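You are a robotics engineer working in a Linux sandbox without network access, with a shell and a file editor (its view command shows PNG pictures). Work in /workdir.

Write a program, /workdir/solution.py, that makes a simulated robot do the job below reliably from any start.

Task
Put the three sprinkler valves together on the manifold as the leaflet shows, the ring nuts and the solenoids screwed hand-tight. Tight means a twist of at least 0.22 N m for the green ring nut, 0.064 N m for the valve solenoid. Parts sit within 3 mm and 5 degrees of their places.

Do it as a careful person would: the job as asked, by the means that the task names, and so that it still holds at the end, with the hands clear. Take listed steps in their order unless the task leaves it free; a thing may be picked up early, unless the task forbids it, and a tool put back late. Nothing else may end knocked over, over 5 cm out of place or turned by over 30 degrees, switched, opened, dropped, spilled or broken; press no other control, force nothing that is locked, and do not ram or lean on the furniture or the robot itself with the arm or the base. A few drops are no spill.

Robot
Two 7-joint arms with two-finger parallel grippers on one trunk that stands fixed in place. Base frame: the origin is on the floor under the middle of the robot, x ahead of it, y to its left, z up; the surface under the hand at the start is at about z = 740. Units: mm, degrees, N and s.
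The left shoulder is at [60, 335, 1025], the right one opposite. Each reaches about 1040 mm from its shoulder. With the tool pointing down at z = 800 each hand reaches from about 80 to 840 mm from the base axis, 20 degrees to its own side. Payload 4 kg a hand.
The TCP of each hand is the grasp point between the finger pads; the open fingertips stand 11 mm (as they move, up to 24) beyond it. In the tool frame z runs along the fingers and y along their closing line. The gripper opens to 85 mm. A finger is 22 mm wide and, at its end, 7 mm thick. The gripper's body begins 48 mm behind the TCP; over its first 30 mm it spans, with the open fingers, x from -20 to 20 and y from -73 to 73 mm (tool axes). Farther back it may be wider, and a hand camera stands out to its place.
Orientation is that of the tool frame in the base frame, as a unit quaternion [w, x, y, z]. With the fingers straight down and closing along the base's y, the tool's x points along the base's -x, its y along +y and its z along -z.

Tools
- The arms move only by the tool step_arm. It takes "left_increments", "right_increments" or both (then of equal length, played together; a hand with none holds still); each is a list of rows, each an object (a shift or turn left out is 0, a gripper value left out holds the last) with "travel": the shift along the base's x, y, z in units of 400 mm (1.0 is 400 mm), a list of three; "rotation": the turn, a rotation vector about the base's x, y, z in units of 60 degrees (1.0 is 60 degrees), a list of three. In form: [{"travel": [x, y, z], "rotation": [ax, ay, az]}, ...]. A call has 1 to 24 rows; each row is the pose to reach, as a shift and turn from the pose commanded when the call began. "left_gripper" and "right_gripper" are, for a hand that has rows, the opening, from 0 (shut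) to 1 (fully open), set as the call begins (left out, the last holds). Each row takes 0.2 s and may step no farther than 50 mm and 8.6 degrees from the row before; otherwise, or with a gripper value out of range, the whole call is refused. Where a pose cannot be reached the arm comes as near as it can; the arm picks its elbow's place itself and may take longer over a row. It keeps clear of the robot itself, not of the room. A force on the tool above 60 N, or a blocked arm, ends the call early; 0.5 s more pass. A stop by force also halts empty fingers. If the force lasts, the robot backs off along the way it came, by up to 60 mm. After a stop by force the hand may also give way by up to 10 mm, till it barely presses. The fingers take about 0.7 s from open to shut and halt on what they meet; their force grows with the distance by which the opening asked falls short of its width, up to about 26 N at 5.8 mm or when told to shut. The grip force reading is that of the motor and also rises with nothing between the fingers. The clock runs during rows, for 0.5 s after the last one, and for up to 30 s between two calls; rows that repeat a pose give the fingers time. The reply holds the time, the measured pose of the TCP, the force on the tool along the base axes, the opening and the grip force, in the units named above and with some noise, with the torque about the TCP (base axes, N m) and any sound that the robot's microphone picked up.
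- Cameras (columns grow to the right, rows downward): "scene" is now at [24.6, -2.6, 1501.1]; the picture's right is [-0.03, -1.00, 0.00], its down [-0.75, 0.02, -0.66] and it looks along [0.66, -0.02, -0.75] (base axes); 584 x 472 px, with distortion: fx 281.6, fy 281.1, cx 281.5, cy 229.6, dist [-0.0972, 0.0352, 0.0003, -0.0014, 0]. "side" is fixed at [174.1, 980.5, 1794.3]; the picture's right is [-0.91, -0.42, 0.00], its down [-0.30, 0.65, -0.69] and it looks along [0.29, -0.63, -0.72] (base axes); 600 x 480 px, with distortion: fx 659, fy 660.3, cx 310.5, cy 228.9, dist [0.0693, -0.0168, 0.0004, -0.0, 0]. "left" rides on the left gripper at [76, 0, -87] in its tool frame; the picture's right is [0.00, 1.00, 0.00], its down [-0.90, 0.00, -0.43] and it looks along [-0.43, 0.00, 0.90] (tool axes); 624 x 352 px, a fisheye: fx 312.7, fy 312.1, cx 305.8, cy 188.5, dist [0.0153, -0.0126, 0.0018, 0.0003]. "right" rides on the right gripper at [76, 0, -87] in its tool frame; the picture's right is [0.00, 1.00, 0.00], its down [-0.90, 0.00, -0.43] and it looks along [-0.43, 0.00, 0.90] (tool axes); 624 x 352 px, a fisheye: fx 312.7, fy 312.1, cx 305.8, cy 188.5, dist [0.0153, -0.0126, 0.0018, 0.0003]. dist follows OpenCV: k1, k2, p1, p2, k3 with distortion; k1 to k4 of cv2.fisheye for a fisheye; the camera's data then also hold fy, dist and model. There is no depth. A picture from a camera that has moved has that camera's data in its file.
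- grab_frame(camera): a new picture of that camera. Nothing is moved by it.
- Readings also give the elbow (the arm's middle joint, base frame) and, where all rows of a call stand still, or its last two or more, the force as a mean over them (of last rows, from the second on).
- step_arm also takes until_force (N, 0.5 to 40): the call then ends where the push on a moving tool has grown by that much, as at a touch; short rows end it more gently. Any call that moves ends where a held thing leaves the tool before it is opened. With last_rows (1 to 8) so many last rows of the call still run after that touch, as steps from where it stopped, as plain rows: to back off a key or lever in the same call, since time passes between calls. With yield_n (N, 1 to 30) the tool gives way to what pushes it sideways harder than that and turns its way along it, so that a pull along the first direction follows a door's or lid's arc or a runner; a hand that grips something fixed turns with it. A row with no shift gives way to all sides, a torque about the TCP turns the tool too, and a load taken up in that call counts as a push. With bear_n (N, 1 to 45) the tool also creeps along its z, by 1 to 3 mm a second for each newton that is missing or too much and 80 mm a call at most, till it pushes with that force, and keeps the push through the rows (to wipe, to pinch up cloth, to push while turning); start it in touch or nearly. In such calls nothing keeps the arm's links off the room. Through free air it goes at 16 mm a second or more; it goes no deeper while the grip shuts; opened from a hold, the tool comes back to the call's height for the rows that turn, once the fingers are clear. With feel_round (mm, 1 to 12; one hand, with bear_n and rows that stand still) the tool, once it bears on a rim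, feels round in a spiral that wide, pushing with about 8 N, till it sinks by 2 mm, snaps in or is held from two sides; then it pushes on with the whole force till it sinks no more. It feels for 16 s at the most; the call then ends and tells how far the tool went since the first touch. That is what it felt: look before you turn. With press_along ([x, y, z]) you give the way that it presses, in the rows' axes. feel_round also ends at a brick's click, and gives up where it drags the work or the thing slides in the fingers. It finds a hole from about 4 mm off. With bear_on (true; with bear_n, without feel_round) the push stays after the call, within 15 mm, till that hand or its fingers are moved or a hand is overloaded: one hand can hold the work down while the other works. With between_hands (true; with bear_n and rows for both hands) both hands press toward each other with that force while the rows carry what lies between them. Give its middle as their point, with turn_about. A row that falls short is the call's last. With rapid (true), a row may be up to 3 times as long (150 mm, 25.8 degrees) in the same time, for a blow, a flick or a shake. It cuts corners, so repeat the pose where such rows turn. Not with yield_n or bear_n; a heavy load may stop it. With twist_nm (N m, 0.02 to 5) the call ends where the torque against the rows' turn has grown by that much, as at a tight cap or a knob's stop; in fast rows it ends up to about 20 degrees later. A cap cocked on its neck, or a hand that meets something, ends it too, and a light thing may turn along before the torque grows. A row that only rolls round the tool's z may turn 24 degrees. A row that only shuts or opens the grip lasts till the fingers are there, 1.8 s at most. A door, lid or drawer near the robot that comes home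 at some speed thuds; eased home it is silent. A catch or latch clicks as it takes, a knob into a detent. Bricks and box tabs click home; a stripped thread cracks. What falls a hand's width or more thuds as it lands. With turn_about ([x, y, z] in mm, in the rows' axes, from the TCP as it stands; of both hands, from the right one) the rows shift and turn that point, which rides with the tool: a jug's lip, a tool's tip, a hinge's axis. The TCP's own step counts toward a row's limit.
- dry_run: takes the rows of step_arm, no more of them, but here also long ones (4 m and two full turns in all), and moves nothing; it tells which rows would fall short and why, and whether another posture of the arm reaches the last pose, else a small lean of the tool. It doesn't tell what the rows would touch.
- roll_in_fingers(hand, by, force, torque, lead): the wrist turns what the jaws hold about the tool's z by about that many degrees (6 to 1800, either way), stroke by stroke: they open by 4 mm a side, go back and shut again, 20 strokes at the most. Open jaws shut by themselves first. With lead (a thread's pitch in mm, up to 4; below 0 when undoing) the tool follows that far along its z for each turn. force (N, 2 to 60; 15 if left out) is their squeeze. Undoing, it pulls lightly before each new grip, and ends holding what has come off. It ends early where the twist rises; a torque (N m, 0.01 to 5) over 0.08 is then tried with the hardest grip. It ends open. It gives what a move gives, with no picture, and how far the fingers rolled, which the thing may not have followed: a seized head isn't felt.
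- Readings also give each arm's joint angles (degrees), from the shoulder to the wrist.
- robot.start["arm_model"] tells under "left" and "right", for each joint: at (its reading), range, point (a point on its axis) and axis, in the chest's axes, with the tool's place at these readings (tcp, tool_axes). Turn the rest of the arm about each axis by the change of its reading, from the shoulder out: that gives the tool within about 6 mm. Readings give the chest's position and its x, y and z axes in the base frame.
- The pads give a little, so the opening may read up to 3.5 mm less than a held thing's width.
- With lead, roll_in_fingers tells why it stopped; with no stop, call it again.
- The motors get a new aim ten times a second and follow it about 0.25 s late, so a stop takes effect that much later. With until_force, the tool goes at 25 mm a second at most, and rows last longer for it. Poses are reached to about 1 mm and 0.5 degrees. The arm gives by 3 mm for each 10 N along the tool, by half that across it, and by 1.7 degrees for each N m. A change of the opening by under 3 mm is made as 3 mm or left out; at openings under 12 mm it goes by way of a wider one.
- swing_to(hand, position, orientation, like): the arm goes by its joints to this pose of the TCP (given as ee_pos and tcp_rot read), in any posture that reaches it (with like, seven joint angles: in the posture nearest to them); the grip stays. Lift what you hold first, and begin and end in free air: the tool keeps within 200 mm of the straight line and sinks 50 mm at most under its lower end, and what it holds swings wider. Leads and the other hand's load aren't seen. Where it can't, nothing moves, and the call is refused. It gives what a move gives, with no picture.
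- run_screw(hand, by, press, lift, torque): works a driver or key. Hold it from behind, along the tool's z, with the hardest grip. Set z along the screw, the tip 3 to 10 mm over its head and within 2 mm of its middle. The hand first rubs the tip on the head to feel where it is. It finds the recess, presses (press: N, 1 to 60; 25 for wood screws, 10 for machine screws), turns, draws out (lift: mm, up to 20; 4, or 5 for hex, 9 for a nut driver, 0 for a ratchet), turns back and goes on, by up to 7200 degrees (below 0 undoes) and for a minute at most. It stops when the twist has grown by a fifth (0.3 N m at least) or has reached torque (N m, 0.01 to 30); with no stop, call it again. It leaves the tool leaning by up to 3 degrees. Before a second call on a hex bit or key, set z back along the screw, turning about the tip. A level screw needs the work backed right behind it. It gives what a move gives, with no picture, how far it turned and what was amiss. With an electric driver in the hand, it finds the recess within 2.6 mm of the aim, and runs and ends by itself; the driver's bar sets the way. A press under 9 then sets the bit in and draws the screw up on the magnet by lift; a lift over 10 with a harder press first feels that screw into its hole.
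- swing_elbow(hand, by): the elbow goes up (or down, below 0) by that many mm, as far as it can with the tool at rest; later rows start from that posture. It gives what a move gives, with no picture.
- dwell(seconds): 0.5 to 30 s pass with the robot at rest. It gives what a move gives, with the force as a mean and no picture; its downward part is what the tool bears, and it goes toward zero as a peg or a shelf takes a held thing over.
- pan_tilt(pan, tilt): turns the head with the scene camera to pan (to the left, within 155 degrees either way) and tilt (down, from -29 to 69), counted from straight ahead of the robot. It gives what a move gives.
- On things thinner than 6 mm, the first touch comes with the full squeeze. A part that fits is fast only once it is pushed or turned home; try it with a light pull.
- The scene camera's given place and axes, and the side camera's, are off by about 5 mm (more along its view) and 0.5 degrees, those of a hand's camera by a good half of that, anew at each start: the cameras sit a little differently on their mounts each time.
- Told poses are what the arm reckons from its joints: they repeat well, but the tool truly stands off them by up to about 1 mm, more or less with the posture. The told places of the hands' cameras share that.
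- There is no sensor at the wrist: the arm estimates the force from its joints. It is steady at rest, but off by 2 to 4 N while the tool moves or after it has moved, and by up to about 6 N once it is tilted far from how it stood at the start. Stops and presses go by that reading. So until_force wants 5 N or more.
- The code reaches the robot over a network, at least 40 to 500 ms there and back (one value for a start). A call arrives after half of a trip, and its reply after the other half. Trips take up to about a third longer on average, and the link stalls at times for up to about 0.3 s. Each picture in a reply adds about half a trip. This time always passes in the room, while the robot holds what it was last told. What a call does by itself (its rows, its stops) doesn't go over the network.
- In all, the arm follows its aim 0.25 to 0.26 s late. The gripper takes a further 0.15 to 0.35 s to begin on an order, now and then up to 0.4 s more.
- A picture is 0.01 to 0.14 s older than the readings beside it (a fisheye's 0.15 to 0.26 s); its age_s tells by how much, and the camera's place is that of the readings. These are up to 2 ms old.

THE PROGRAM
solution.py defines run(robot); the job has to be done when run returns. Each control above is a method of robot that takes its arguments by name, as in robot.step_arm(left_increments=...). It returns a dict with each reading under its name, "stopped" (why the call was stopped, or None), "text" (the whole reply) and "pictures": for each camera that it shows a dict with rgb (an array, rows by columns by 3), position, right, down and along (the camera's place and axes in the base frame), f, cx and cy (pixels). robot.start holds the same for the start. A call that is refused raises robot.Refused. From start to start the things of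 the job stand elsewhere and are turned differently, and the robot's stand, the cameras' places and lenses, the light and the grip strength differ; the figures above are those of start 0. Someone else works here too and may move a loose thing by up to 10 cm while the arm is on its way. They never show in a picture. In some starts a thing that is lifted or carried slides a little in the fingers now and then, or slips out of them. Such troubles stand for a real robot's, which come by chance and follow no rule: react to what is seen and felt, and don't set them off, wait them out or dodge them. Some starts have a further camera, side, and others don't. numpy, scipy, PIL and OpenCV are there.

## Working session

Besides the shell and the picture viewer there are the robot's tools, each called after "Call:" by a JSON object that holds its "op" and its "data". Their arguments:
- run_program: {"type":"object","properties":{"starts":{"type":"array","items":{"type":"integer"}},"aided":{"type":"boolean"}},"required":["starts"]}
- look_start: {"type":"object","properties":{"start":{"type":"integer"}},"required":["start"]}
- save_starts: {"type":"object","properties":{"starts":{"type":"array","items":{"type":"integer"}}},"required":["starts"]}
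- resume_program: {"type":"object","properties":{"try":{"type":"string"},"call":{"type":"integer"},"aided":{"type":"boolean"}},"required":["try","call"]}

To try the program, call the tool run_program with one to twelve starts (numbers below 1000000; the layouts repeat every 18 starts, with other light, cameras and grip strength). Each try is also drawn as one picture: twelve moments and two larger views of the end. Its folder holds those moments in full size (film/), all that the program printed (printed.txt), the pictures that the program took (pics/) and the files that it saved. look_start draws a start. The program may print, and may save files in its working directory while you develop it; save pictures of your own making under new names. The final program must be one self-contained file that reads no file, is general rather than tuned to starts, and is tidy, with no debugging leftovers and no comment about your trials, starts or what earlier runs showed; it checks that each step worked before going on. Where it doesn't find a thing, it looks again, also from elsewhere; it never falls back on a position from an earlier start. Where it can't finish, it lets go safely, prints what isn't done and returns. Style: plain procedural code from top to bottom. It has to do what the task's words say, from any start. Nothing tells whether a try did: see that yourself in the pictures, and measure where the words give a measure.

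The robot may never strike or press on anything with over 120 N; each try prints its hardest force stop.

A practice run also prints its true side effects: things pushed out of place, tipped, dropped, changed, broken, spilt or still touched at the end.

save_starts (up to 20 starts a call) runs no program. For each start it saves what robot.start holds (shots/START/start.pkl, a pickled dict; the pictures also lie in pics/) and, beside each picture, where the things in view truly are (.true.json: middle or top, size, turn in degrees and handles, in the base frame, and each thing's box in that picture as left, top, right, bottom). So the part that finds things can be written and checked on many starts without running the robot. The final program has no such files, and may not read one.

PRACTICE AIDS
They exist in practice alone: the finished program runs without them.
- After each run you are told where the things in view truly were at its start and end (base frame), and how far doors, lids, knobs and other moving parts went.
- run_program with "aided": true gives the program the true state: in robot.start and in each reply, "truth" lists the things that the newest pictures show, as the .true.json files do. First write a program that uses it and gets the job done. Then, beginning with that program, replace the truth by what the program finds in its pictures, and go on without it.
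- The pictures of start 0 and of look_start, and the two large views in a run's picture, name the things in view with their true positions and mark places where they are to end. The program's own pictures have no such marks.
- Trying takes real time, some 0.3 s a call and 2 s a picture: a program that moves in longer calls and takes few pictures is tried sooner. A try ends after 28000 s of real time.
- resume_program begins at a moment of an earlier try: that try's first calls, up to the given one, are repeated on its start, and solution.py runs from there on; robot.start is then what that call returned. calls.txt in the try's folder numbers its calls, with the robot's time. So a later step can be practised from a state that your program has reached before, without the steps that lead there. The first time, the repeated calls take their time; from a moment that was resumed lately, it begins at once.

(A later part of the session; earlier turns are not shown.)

Call:
{"op": "run_program", "data": {"starts": [144,145,146,147,148,149,150,151,152,153], "aided": true}}

```text
start 144: the program ran to its end; ended at 1818 s after 839 calls; force stops 0; side effects: none; picture: runs/029_start144/film.png
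truly, at the start (base frame, mm): sprinkler manifold middle [551.0, 62.0, 773.0], turned 92.0 degrees; valve diaphragm middle [514.0, 290.0, 753.0], turned -30.0 degrees; valve spring middle [590.0, 322.0, 749.0], turned -148.0 degrees; valve bonnet middle [345.0, -60.0, 756.0], turned -176.0 degrees; valve diaphragm middle [781.0, 388.0, 753.0], turned 146.0 degrees; valve spring middle [430.0, 165.0, 749.0], turned 166.0 degrees; valve bonnet middle [403.0, -154.0, 756.0], turned -100.0 degrees; valve diaphragm middle [678.0, 109.0, 753.0], turned -14.0 degrees; valve spring middle [656.0, 330.0, 749.0], turned 119.0 degrees; valve bonnet middle [587.0, -146.0, 756.0], turned 110.0 degrees; green ring nut middle [500.0, -233.0, 749.0], turned 78.0 degrees; valve solenoid middle [461.0, -151.0, 754.0], turned -124.0 degrees; green ring nut middle [413.0, -340.0, 749.0], turned 122.0 degrees; valve solenoid middle [404.0, 223.0, 754.0], turned -44.0 degrees; green ring nut middle [636.0, -281.0, 749.0], turned -90.0 degrees; valve solenoid middle [330.0, 359.0, 754.0], turned -30.0 degrees
truly, at the end (base frame, mm): sprinkler manifold middle [553.0, 60.0, 773.0], turned 92.0 degrees; valve bonnet middle [568.0, 60.0, 816.0], turned -159.0 degrees; valve diaphragm middle [565.0, 156.0, 800.0], turned 118.0 degrees; valve spring middle [570.0, -35.0, 808.0], turned 146.0 degrees; valve bonnet middle [571.0, -34.0, 816.0], turned -97.0 degrees; valve diaphragm middle [571.0, -34.0, 800.0], turned -27.0 degrees; valve spring middle [565.0, 156.0, 808.0], turned 116.0 degrees; valve bonnet middle [565.0, 155.0, 816.0], turned 124.0 degrees; green ring nut middle [568.0, 61.0, 805.0], turned -65.0 degrees; valve solenoid middle [571.0, -34.0, 849.0], turned -9.0 degrees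; green ring nut middle [571.0, -34.0, 805.0], turned -4.0 degrees; valve solenoid middle [568.0, 60.0, 849.0], turned 57.0 degrees; green ring nut middle [565.0, 156.0, 805.0], turned 130.0 degrees; valve solenoid middle [565.0, 155.0, 849.0], turned 86.0 degrees; pipe elbow middle [900.0, -400.0, 764.0], turned -65.0 degrees; hose clip middle [870.0, -510.0, 746.0], turned -20.0 degrees
All three valves are built, and their ring nuts and solenoids are tight.

start 145: the program ran to its end; ended at 1759 s after 750 calls; force stops 0; side effects: none; picture: runs/029_start145/film.png
truly, at the start (base frame, mm): sprinkler manifold middle [480.0, 200.0, 773.0], turned -90.0 degrees; valve diaphragm middle [422.0, 447.0, 753.0], turned 149.0 degrees; valve spring middle [621.0, 433.0, 749.0], turned -94.0 degrees; valve bonnet middle [708.0, -20.0, 756.0], turned 65.0 degrees; valve diaphragm middle [633.0, 188.0, 753.0], turned -148.0 degrees; valve spring middle [615.0, 270.0, 749.0], turned -152.0 degrees; valve bonnet middle [328.0, -157.0, 756.0], turned -97.0 degrees; valve diaphragm middle [631.0, 338.0, 753.0], turned 20.0 degrees; valve spring middle [350.0, 586.0, 749.0], turned 122.0 degrees; valve bonnet middle [354.0, -59.0, 756.0], turned 142.0 degrees; green ring nut middle [468.0, -222.0, 749.0], turned -71.0 degrees; valve solenoid middle [329.0, 327.0, 754.0], turned -51.0 degrees; green ring nut middle [444.0, -76.0, 749.0], turned -171.0 degrees; valve solenoid middle [268.0, 276.0, 754.0], turned 148.0 degrees; green ring nut middle [546.0, -129.0, 749.0], turned -90.0 degrees; valve solenoid middle [347.0, 94.0, 754.0], turned 85.0 degrees
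truly, at the end (base frame, mm): sprinkler manifold middle [482.0, 200.0, 773.0], turned -90.0 degrees; valve diaphragm middle [467.0, 295.0, 800.0], turned 121.0 degrees; valve bonnet middle [468.0, 105.0, 816.0], turned 52.0 degrees; valve diaphragm middle [467.0, 106.0, 800.0], turned 179.0 degrees; valve spring middle [467.0, 106.0, 808.0], turned 175.0 degrees; valve bonnet middle [468.0, 200.0, 816.0], turned -66.0 degrees; valve diaphragm middle [467.0, 200.0, 800.0], turned -15.0 degrees; valve bonnet middle [467.0, 295.0, 816.0], turned -169.0 degrees; green ring nut middle [467.0, 105.0, 805.0], turned 147.0 degrees; valve solenoid middle [467.0, 295.0, 849.0], turned -94.0 degrees; green ring nut middle [467.0, 295.0, 805.0], turned 49.0 degrees; valve solenoid middle [468.0, 105.0, 849.0], turned 49.0 degrees; green ring nut middle [467.0, 200.0, 805.0], turned 98.0 degrees; valve solenoid middle [468.0, 200.0, 849.0], turned 18.0 degrees; hose clip middle [820.0, -410.0, 746.0], turned -20.0 degrees; pipe elbow middle [850.0, -300.0, 764.0], turned -65.0 degrees
All three valves are built, and their ring nuts and solenoids are tight.

start 146: the program ran to its end; ended at 1767 s after 847 calls; force stops 0; side effects: none; picture: runs/029_start146/film.png
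truly, at the start (base frame, mm): sprinkler manifold middle [510.0, 94.0, 773.0], turned 87.0 degrees; valve diaphragm middle [415.0, 415.0, 753.0], turned 96.0 degrees; valve spring middle [421.0, 532.0, 749.0], turned 119.0 degrees; valve bonnet middle [403.0, -203.0, 756.0], turned 70.0 degrees; valve diaphragm middle [332.0, 266.0, 753.0], turned 168.0 degrees; valve spring middle [482.0, 300.0, 749.0], turned 53.0 degrees; valve bonnet middle [375.0, -87.0, 756.0], turned 175.0 degrees; valve diaphragm middle [586.0, 436.0, 753.0], turned -168.0 degrees; valve spring middle [443.0, 315.0, 749.0], turned 84.0 degrees; valve bonnet middle [654.0, -77.0, 756.0], turned -61.0 degrees; green ring nut middle [410.0, -293.0, 749.0], turned 84.0 degrees; valve solenoid middle [400.0, 353.0, 754.0], turned -25.0 degrees; green ring nut middle [572.0, -199.0, 749.0], turned 87.0 degrees; valve solenoid middle [346.0, 173.0, 754.0], turned 61.0 degrees; green ring nut middle [698.0, -228.0, 749.0], turned -97.0 degrees; valve solenoid middle [649.0, 24.0, 754.0], turned -166.0 degrees
truly, at the end (base frame, mm): sprinkler manifold middle [519.0, 94.0, 773.0], turned 87.0 degrees; valve diaphragm middle [539.0, 188.0, 800.0], turned 62.0 degrees; valve spring middle [539.0, 188.0, 808.0], turned 70.0 degrees; valve bonnet middle [534.0, 93.0, 816.0], turned 99.0 degrees; valve diaphragm middle [534.0, 93.0, 800.0], turned 151.0 degrees; valve spring middle [528.0, -2.0, 808.0], turned 20.0 degrees; valve bonnet middle [528.0, -2.0, 816.0], turned -154.0 degrees; valve diaphragm middle [528.0, -2.0, 800.0], turned 143.0 degrees; valve spring middle [534.0, 93.0, 808.0], turned 53.0 degrees; valve bonnet middle [539.0, 188.0, 816.0], turned -37.0 degrees; green ring nut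 middle [539.0, 188.0, 805.0], turned -54.0 degrees; valve solenoid middle [528.0, -2.0, 849.0], turned 7.0 degrees; green ring nut middle [528.0, -1.0, 805.0], turned -83.0 degrees; valve solenoid middle [539.0, 188.0, 849.0], turned 41.0 degrees; green ring nut middle [534.0, 93.0, 805.0], turned 106.0 degrees; valve solenoid middle [534.0, 93.0, 849.0], turned -84.0 degrees
All three valves are built, and their ring nuts and solenoids are tight.

start 147: the program ran to its end; ended at 1807 s after 877 calls; force stops 0; side effects: none; picture: runs/029_start147/film.png
truly, at the start (base frame, mm): sprinkler manifold middle [465.0, 151.0, 773.0], turned -98.0 degrees; valve diaphragm middle [544.0, 523.0, 753.0], turned -91.0 degrees; valve spring middle [599.0, 224.0, 749.0], turned 53.0 degrees; valve bonnet middle [322.0, -214.0, 756.0], turned 89.0 degrees; valve diaphragm middle [370.0, 473.0, 753.0], turned -98.0 degrees; valve spring middle [355.0, 395.0, 749.0], turned 178.0 degrees; valve bonnet middle [323.0, -325.0, 756.0], turned 84.0 degrees; valve diaphragm middle [576.0, 388.0, 753.0], turned -55.0 degrees; valve spring middle [511.0, 430.0, 749.0], turned 14.0 degrees; valve bonnet middle [520.0, -132.0, 756.0], turned -95.0 degrees; green ring nut middle [428.0, -139.0, 749.0], turned -58.0 degrees; valve solenoid middle [218.0, 304.0, 754.0], turned 34.0 degrees; green ring nut middle [302.0, -127.0, 749.0], turned -57.0 degrees; valve solenoid middle [205.0, -131.0, 754.0], turned 176.0 degrees; green ring nut middle [559.0, -247.0, 749.0], turned 146.0 degrees; valve solenoid middle [315.0, 333.0, 754.0], turned -6.0 degrees
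truly, at the end (base frame, mm): sprinkler manifold middle [464.0, 138.0, 773.0], turned -96.0 degrees; valve diaphragm middle [438.0, 45.0, 800.0], turned -149.0 degrees; valve spring middle [438.0, 45.0, 808.0], turned 114.0 degrees; valve bonnet middle [448.0, 139.0, 816.0], turned 136.0 degrees; valve diaphragm middle [459.0, 234.0, 800.0], turned -140.0 degrees; valve spring middle [459.0, 234.0, 808.0], turned 151.0 degrees; valve bonnet middle [439.0, 44.0, 816.0], turned 114.0 degrees; valve diaphragm middle [449.0, 139.0, 800.0], turned -85.0 degrees; valve spring middle [449.0, 139.0, 808.0], turned -32.0 degrees; valve bonnet middle [459.0, 234.0, 816.0], turned -60.0 degrees; green ring nut middle [449.0, 139.0, 805.0], turned 148.0 degrees; valve solenoid middle [448.0, 139.0, 849.0], turned -117.0 degrees; green ring nut middle [459.0, 234.0, 805.0], turned 0.0 degrees; valve solenoid middle [439.0, 44.0, 849.0], turned -162.0 degrees; green ring nut middle [439.0, 45.0, 805.0], turned 30.0 degrees; valve solenoid middle [459.0, 234.0, 849.0], turned -131.0 degrees
All three valves are built, and their ring nuts and solenoids are tight.

start 148: the program ran to its end; ended at 1958 s after 915 calls; force stops 0; side effects: none; picture: runs/029_start148/film.png
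truly, at the start (base frame, mm): sprinkler manifold middle [530.0, 150.0, 773.0], turned -90.0 degrees; valve diaphragm middle [411.0, 351.0, 753.0], turned -89.0 degrees; valve spring middle [678.0, 221.0, 749.0], turned 70.0 degrees; valve bonnet middle [460.0, -55.0, 756.0], turned 112.0 degrees; valve diaphragm middle [600.0, 394.0, 753.0], turned 80.0 degrees; valve spring middle [328.0, 302.0, 749.0], turned 48.0 degrees; valve bonnet middle [342.0, -4.0, 756.0], turned 137.0 degrees; valve diaphragm middle [748.0, 500.0, 753.0], turned -134.0 degrees; valve spring middle [658.0, 325.0, 749.0], turned 4.0 degrees; valve bonnet middle [645.0, -42.0, 756.0], turned -176.0 degrees; green ring nut middle [337.0, -228.0, 749.0], turned -113.0 degrees; valve solenoid middle [409.0, 503.0, 754.0], turned 171.0 degrees; green ring nut middle [463.0, -251.0, 749.0], turned 140.0 degrees; valve solenoid middle [425.0, 83.0, 754.0], turned -12.0 degrees; green ring nut middle [567.0, -136.0, 749.0], turned -138.0 degrees; valve solenoid middle [474.0, -147.0, 754.0], turned -43.0 degrees
truly, at the end (base frame, mm): sprinkler manifold middle [537.0, 147.0, 773.0], turned -90.0 degrees; valve diaphragm middle [522.0, 147.0, 800.0], turned -119.0 degrees; valve spring middle [523.0, 147.0, 808.0], turned 144.0 degrees; valve bonnet middle [522.0, 242.0, 816.0], turned 146.0 degrees; valve diaphragm middle [522.0, 242.0, 800.0], turned 66.0 degrees; valve spring middle [523.0, 52.0, 808.0], turned 140.0 degrees; valve bonnet middle [522.0, 52.0, 816.0], turned 151.0 degrees; valve diaphragm middle [523.0, 52.0, 800.0], turned -82.0 degrees; valve spring middle [522.0, 243.0, 808.0], turned -11.0 degrees; valve bonnet middle [523.0, 147.0, 816.0], turned -163.0 degrees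; green ring nut middle [522.0, 147.0, 805.0], turned 106.0 degrees; valve solenoid middle [522.0, 242.0, 849.0], turned 114.0 degrees; green ring nut middle [523.0, 52.0, 805.0], turned 4.0 degrees; valve solenoid middle [522.0, 52.0, 849.0], turned -140.0 degrees; green ring nut middle [522.0, 242.0, 805.0], turned 54.0 degrees; valve solenoid middle [523.0, 147.0, 849.0], turned 69.0 degrees
All three valves are built, and their ring nuts and solenoids are tight.

start 149: the program ran to its end; ended at 1773 s after 784 calls; force stops 0; side effects: none; picture: runs/029_start149/film.png
truly, at the start (base frame, mm): sprinkler manifold middle [430.0, 250.0, 773.0], turned -90.0 degrees; valve diaphragm middle [306.0, 433.0, 753.0], turned 106.0 degrees; valve spring middle [218.0, 419.0, 749.0], turned -4.0 degrees; valve bonnet middle [373.0, 47.0, 756.0], turned -5.0 degrees; valve diaphragm middle [501.0, 461.0, 753.0], turned -31.0 degrees; valve spring middle [549.0, 297.0, 749.0], turned -81.0 degrees; valve bonnet middle [592.0, 226.0, 756.0], turned 46.0 degrees; valve diaphragm middle [522.0, 571.0, 753.0], turned 38.0 degrees; valve spring middle [422.0, 434.0, 749.0], turned 85.0 degrees; valve bonnet middle [577.0, 88.0, 756.0], turned -120.0 degrees; green ring nut middle [531.0, -8.0, 749.0], turned -31.0 degrees; valve solenoid middle [362.0, 588.0, 754.0], turned 39.0 degrees; green ring nut middle [303.0, -54.0, 749.0], turned -55.0 degrees; valve solenoid middle [243.0, 177.0, 754.0], turned -50.0 degrees; green ring nut middle [421.0, -92.0, 749.0], turned -120.0 degrees; valve solenoid middle [215.0, 42.0, 754.0], turned 141.0 degrees
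truly, at the end (base frame, mm): sprinkler manifold middle [433.0, 254.0, 773.0], turned -90.0 degrees; valve diaphragm middle [417.0, 159.0, 800.0], turned 71.0 degrees; valve spring middle [417.0, 160.0, 808.0], turned 27.0 degrees; valve bonnet middle [418.0, 349.0, 816.0], turned 40.0 degrees; valve diaphragm middle [418.0, 349.0, 800.0], turned -47.0 degrees; valve spring middle [418.0, 349.0, 808.0], turned -88.0 degrees; valve bonnet middle [417.0, 159.0, 816.0], turned 34.0 degrees; valve diaphragm middle [418.0, 254.0, 800.0], turned -16.0 degrees; valve spring middle [418.0, 254.0, 808.0], turned 45.0 degrees; valve bonnet middle [418.0, 254.0, 816.0], turned -104.0 degrees; green ring nut middle [418.0, 254.0, 805.0], turned 171.0 degrees; valve solenoid middle [418.0, 349.0, 849.0], turned 173.0 degrees; green ring nut middle [418.0, 349.0, 805.0], turned 179.0 degrees; valve solenoid middle [417.0, 159.0, 849.0], turned -63.0 degrees; green ring nut middle [417.0, 159.0, 805.0], turned 70.0 degrees; valve solenoid middle [418.0, 254.0, 849.0], turned 87.0 degrees
All three valves are built, and their ring nuts and solenoids are tight.

start 150: the program ran to its end; ended at 357 s after 326 calls; force stops 0; side effects: none; picture: runs/029_start150/film.png
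truly, at the start (base frame, mm): sprinkler manifold middle [607.0, 245.0, 773.0], turned 77.0 degrees; valve diaphragm middle [633.0, 593.0, 753.0], turned 66.0 degrees; valve spring middle [460.0, 600.0, 749.0], turned 164.0 degrees; valve bonnet middle [552.0, 4.0, 756.0], turned 92.0 degrees; valve diaphragm middle [457.0, 461.0, 753.0], turned -170.0 degrees; valve spring middle [724.0, 503.0, 749.0], turned -124.0 degrees; valve bonnet middle [646.0, 3.0, 756.0], turned -59.0 degrees; valve diaphragm middle [550.0, 487.0, 753.0], turned -98.0 degrees; valve spring middle [697.0, 461.0, 749.0], turned 39.0 degrees; valve bonnet middle [391.0, 77.0, 756.0], turned -54.0 degrees; green ring nut middle [472.0, -12.0, 749.0], turned -63.0 degrees; valve solenoid middle [380.0, 416.0, 754.0], turned 14.0 degrees; green ring nut middle [516.0, -179.0, 749.0], turned -22.0 degrees; valve solenoid middle [404.0, 580.0, 754.0], turned -46.0 degrees; green ring nut middle [620.0, -89.0, 749.0], turned 77.0 degrees; valve solenoid middle [351.0, 290.0, 754.0], turned 178.0 degrees
truly, at the end (base frame, mm): sprinkler manifold middle [608.0, 245.0, 773.0], turned 77.0 degrees; valve diaphragm middle [633.0, 593.0, 753.0], turned 66.0 degrees; valve spring middle [460.0, 600.0, 749.0], turned 164.0 degrees; valve bonnet middle [552.0, 4.0, 756.0], turned 92.0 degrees; valve diaphragm middle [602.0, 150.0, 800.0], turned 153.0 degrees; valve spring middle [603.0, 150.0, 808.0], turned -160.0 degrees; valve bonnet middle [646.0, 3.0, 756.0], turned -59.0 degrees; valve diaphragm middle [550.0, 487.0, 753.0], turned -98.0 degrees; valve spring middle [697.0, 461.0, 749.0], turned 39.0 degrees; valve bonnet middle [601.0, 149.0, 816.0], turned -35.0 degrees; green ring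 nut middle [472.0, -12.0, 749.0], turned -63.0 degrees; valve solenoid middle [380.0, 416.0, 754.0], turned 14.0 degrees; green ring nut middle [505.0, -122.0, 749.0], turned -7.0 degrees; valve solenoid middle [404.0, 580.0, 754.0], turned -46.0 degrees; green ring nut middle [620.0, -89.0, 749.0], turned 77.0 degrees; valve solenoid middle [351.0, 290.0, 754.0], turned 178.0 degrees
Giving up: no clear way for the left hand
Not done: FRONT nut, FRONT solenoid, BACK diaphragm, BEDS diaphragm, BACK spring, BEDS spring, BACK bonnet, BEDS bonnet, BACK nut, BEDS nut, BACK solenoid, BEDS solenoid

start 151: the program ran to its end; ended at 1625 s after 775 calls; force stops 0; side effects: none; picture: runs/029_start151/film.png
truly, at the start (base frame, mm): sprinkler manifold middle [414.0, 148.0, 773.0], turned -93.0 degrees; valve diaphragm middle [446.0, 471.0, 753.0], turned 151.0 degrees; valve spring middle [589.0, 363.0, 749.0], turned 105.0 degrees; valve bonnet middle [501.0, -60.0, 756.0], turned 30.0 degrees; valve diaphragm middle [300.0, 369.0, 753.0], turned 107.0 degrees; valve spring middle [366.0, 451.0, 749.0], turned 50.0 degrees; valve bonnet middle [443.0, -262.0, 756.0], turned 164.0 degrees; valve diaphragm middle [231.0, 309.0, 753.0], turned 143.0 degrees; valve spring middle [726.0, 436.0, 749.0], turned 40.0 degrees; valve bonnet middle [475.0, 345.0, 756.0], turned -2.0 degrees; green ring nut middle [273.0, -228.0, 749.0], turned 82.0 degrees; valve solenoid middle [551.0, 150.0, 754.0], turned 93.0 degrees; green ring nut middle [439.0, -162.0, 749.0], turned 11.0 degrees; valve solenoid middle [207.0, -153.0, 754.0], turned 133.0 degrees; green ring nut middle [607.0, -104.0, 749.0], turned 66.0 degrees; valve solenoid middle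 [268.0, 29.0, 754.0], turned 22.0 degrees
truly, at the end (base frame, mm): sprinkler manifold middle [415.0, 148.0, 773.0], turned -94.0 degrees; valve diaphragm middle [406.0, 244.0, 800.0], turned 104.0 degrees; valve spring middle [401.0, 149.0, 808.0], turned 76.0 degrees; valve bonnet middle [407.0, 243.0, 816.0], turned 58.0 degrees; valve diaphragm middle [401.0, 149.0, 800.0], turned 62.0 degrees; valve spring middle [406.0, 244.0, 808.0], turned 22.0 degrees; valve bonnet middle [395.0, 54.0, 816.0], turned -164.0 degrees; valve diaphragm middle [395.0, 54.0, 800.0], turned 113.0 degrees; valve spring middle [395.0, 55.0, 808.0], turned -5.0 degrees; valve bonnet middle [401.0, 149.0, 816.0], turned -47.0 degrees; green ring nut middle [395.0, 54.0, 805.0], turned -74.0 degrees; valve solenoid middle [395.0, 54.0, 849.0], turned -42.0 degrees; green ring nut middle [406.0, 244.0, 805.0], turned -146.0 degrees; valve solenoid middle [401.0, 149.0, 849.0], turned 37.0 degrees; green ring nut middle [400.0, 149.0, 805.0], turned -108.0 degrees; valve solenoid middle [407.0, 243.0, 849.0], turned 67.0 degrees
All three valves are built, and their ring nuts and solenoids are tight.

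start 152: the program ran to its end; ended at 1782 s after 813 calls; force stops 0; side effects: none; picture: runs/029_start152/film.png
truly, at the start (base frame, mm): sprinkler manifold middle [613.0, 102.0, 773.0], turned -84.0 degrees; valve diaphragm middle [685.0, 337.0, 753.0], turned 19.0 degrees; valve spring middle [474.0, 245.0, 749.0], turned 157.0 degrees; valve bonnet middle [498.0, -135.0, 756.0], turned -45.0 degrees; valve diaphragm middle [584.0, 351.0, 753.0], turned 136.0 degrees; valve spring middle [575.0, 428.0, 749.0], turned 90.0 degrees; valve bonnet middle [426.0, -232.0, 756.0], turned -121.0 degrees; valve diaphragm middle [816.0, 169.0, 753.0], turned -169.0 degrees; valve spring middle [738.0, 385.0, 749.0], turned 57.0 degrees; valve bonnet middle [660.0, -263.0, 756.0], turned 96.0 degrees; green ring nut middle [805.0, -112.0, 749.0], turned -2.0 degrees; valve solenoid middle [761.0, 168.0, 754.0], turned 6.0 degrees; green ring nut middle [775.0, 68.0, 749.0], turned 40.0 degrees; valve solenoid middle [453.0, 301.0, 754.0], turned -138.0 degrees; green ring nut middle [510.0, -315.0, 749.0], turned 179.0 degrees; valve solenoid middle [600.0, -162.0, 754.0], turned 56.0 degrees
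truly, at the end (base frame, mm): sprinkler manifold middle [616.0, 99.0, 773.0], turned -84.0 degrees; valve spring middle [612.0, 4.0, 808.0], turned 141.0 degrees; valve bonnet middle [590.0, 192.0, 816.0], turned -15.0 degrees; valve diaphragm middle [590.0, 192.0, 800.0], turned 122.0 degrees; valve spring middle [590.0, 191.0, 808.0], turned 58.0 degrees; valve bonnet middle [601.0, 97.0, 816.0], turned -75.0 degrees; valve diaphragm middle [612.0, 3.0, 800.0], turned 164.0 degrees; valve bonnet middle [611.0, 3.0, 816.0], turned 99.0 degrees; green ring nut middle [612.0, 3.0, 805.0], turned 110.0 degrees; valve solenoid middle [601.0, 97.0, 849.0], turned 95.0 degrees; green ring nut middle [601.0, 98.0, 805.0], turned -145.0 degrees; valve solenoid middle [611.0, 3.0, 849.0], turned -158.0 degrees; green ring nut middle [590.0, 192.0, 805.0], turned 129.0 degrees; valve solenoid middle [590.0, 192.0, 849.0], turned 40.0 degrees
All three valves are built, and their ring nuts and solenoids are tight.

start 153: the program ran to its end; ended at 397 s after 304 calls; force stops 0; side effects: none; picture: runs/029_start153/film.png
truly, at the start (base frame, mm): sprinkler manifold middle [571.0, 20.0, 773.0], turned -89.0 degrees; valve diaphragm middle [509.0, 362.0, 753.0], turned 31.0 degrees; valve spring middle [643.0, 294.0, 749.0], turned -17.0 degrees; valve bonnet middle [314.0, -101.0, 756.0], turned -112.0 degrees; valve diaphragm middle [438.0, -10.0, 753.0], turned 32.0 degrees; valve spring middle [429.0, 111.0, 749.0], turned 172.0 degrees; valve bonnet middle [295.0, -384.0, 756.0], turned -122.0 degrees; valve diaphragm middle [608.0, 368.0, 753.0], turned 56.0 degrees; valve spring middle [532.0, 225.0, 749.0], turned -32.0 degrees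; valve bonnet middle [633.0, -191.0, 756.0], turned 110.0 degrees; green ring nut middle [390.0, -311.0, 749.0], turned -159.0 degrees; valve solenoid middle [280.0, 265.0, 754.0], turned 45.0 degrees; green ring nut middle [477.0, -326.0, 749.0], turned 172.0 degrees; valve solenoid middle [266.0, 167.0, 754.0], turned 16.0 degrees; green ring nut middle [415.0, -121.0, 749.0], turned -54.0 degrees; valve solenoid middle [354.0, -236.0, 754.0], turned -159.0 degrees
truly, at the end (base frame, mm): sprinkler manifold middle [571.0, 20.0, 773.0], turned -89.0 degrees; valve diaphragm middle [554.0, 114.0, 800.0], turned -1.0 degrees; valve spring middle [643.0, 294.0, 749.0], turned -17.0 degrees; valve bonnet middle [554.0, 115.0, 816.0], turned -82.0 degrees; valve diaphragm middle [373.0, 19.0, 753.0], turned 31.0 degrees; valve spring middle [429.0, 111.0, 749.0], turned 172.0 degrees; valve bonnet middle [295.0, -384.0, 756.0], turned -122.0 degrees; valve diaphragm middle [608.0, 368.0, 753.0], turned 56.0 degrees; valve spring middle [554.0, 114.0, 808.0], turned -47.0 degrees; valve bonnet middle [633.0, -191.0, 756.0], turned 110.0 degrees; green ring nut middle [390.0, -311.0, 749.0], turned -159.0 degrees; valve solenoid middle [280.0, 265.0, 754.0], turned 45.0 degrees; green ring nut middle [477.0, -326.0, 749.0], turned 172.0 degrees; valve solenoid middle [266.0, 167.0, 754.0], turned 16.0 degrees; green ring nut middle [554.0, 115.0, 805.0], turned 150.0 degrees; valve solenoid middle [354.0, -236.0, 754.0], turned -159.0 degrees
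Giving up: no clear way for the right hand
Not done: FRONT solenoid, BACK diaphragm, BEDS diaphragm, BACK spring, BEDS spring, BACK bonnet, BEDS bonnet, BACK nut, BEDS nut, BACK solenoid, BEDS solenoid
```

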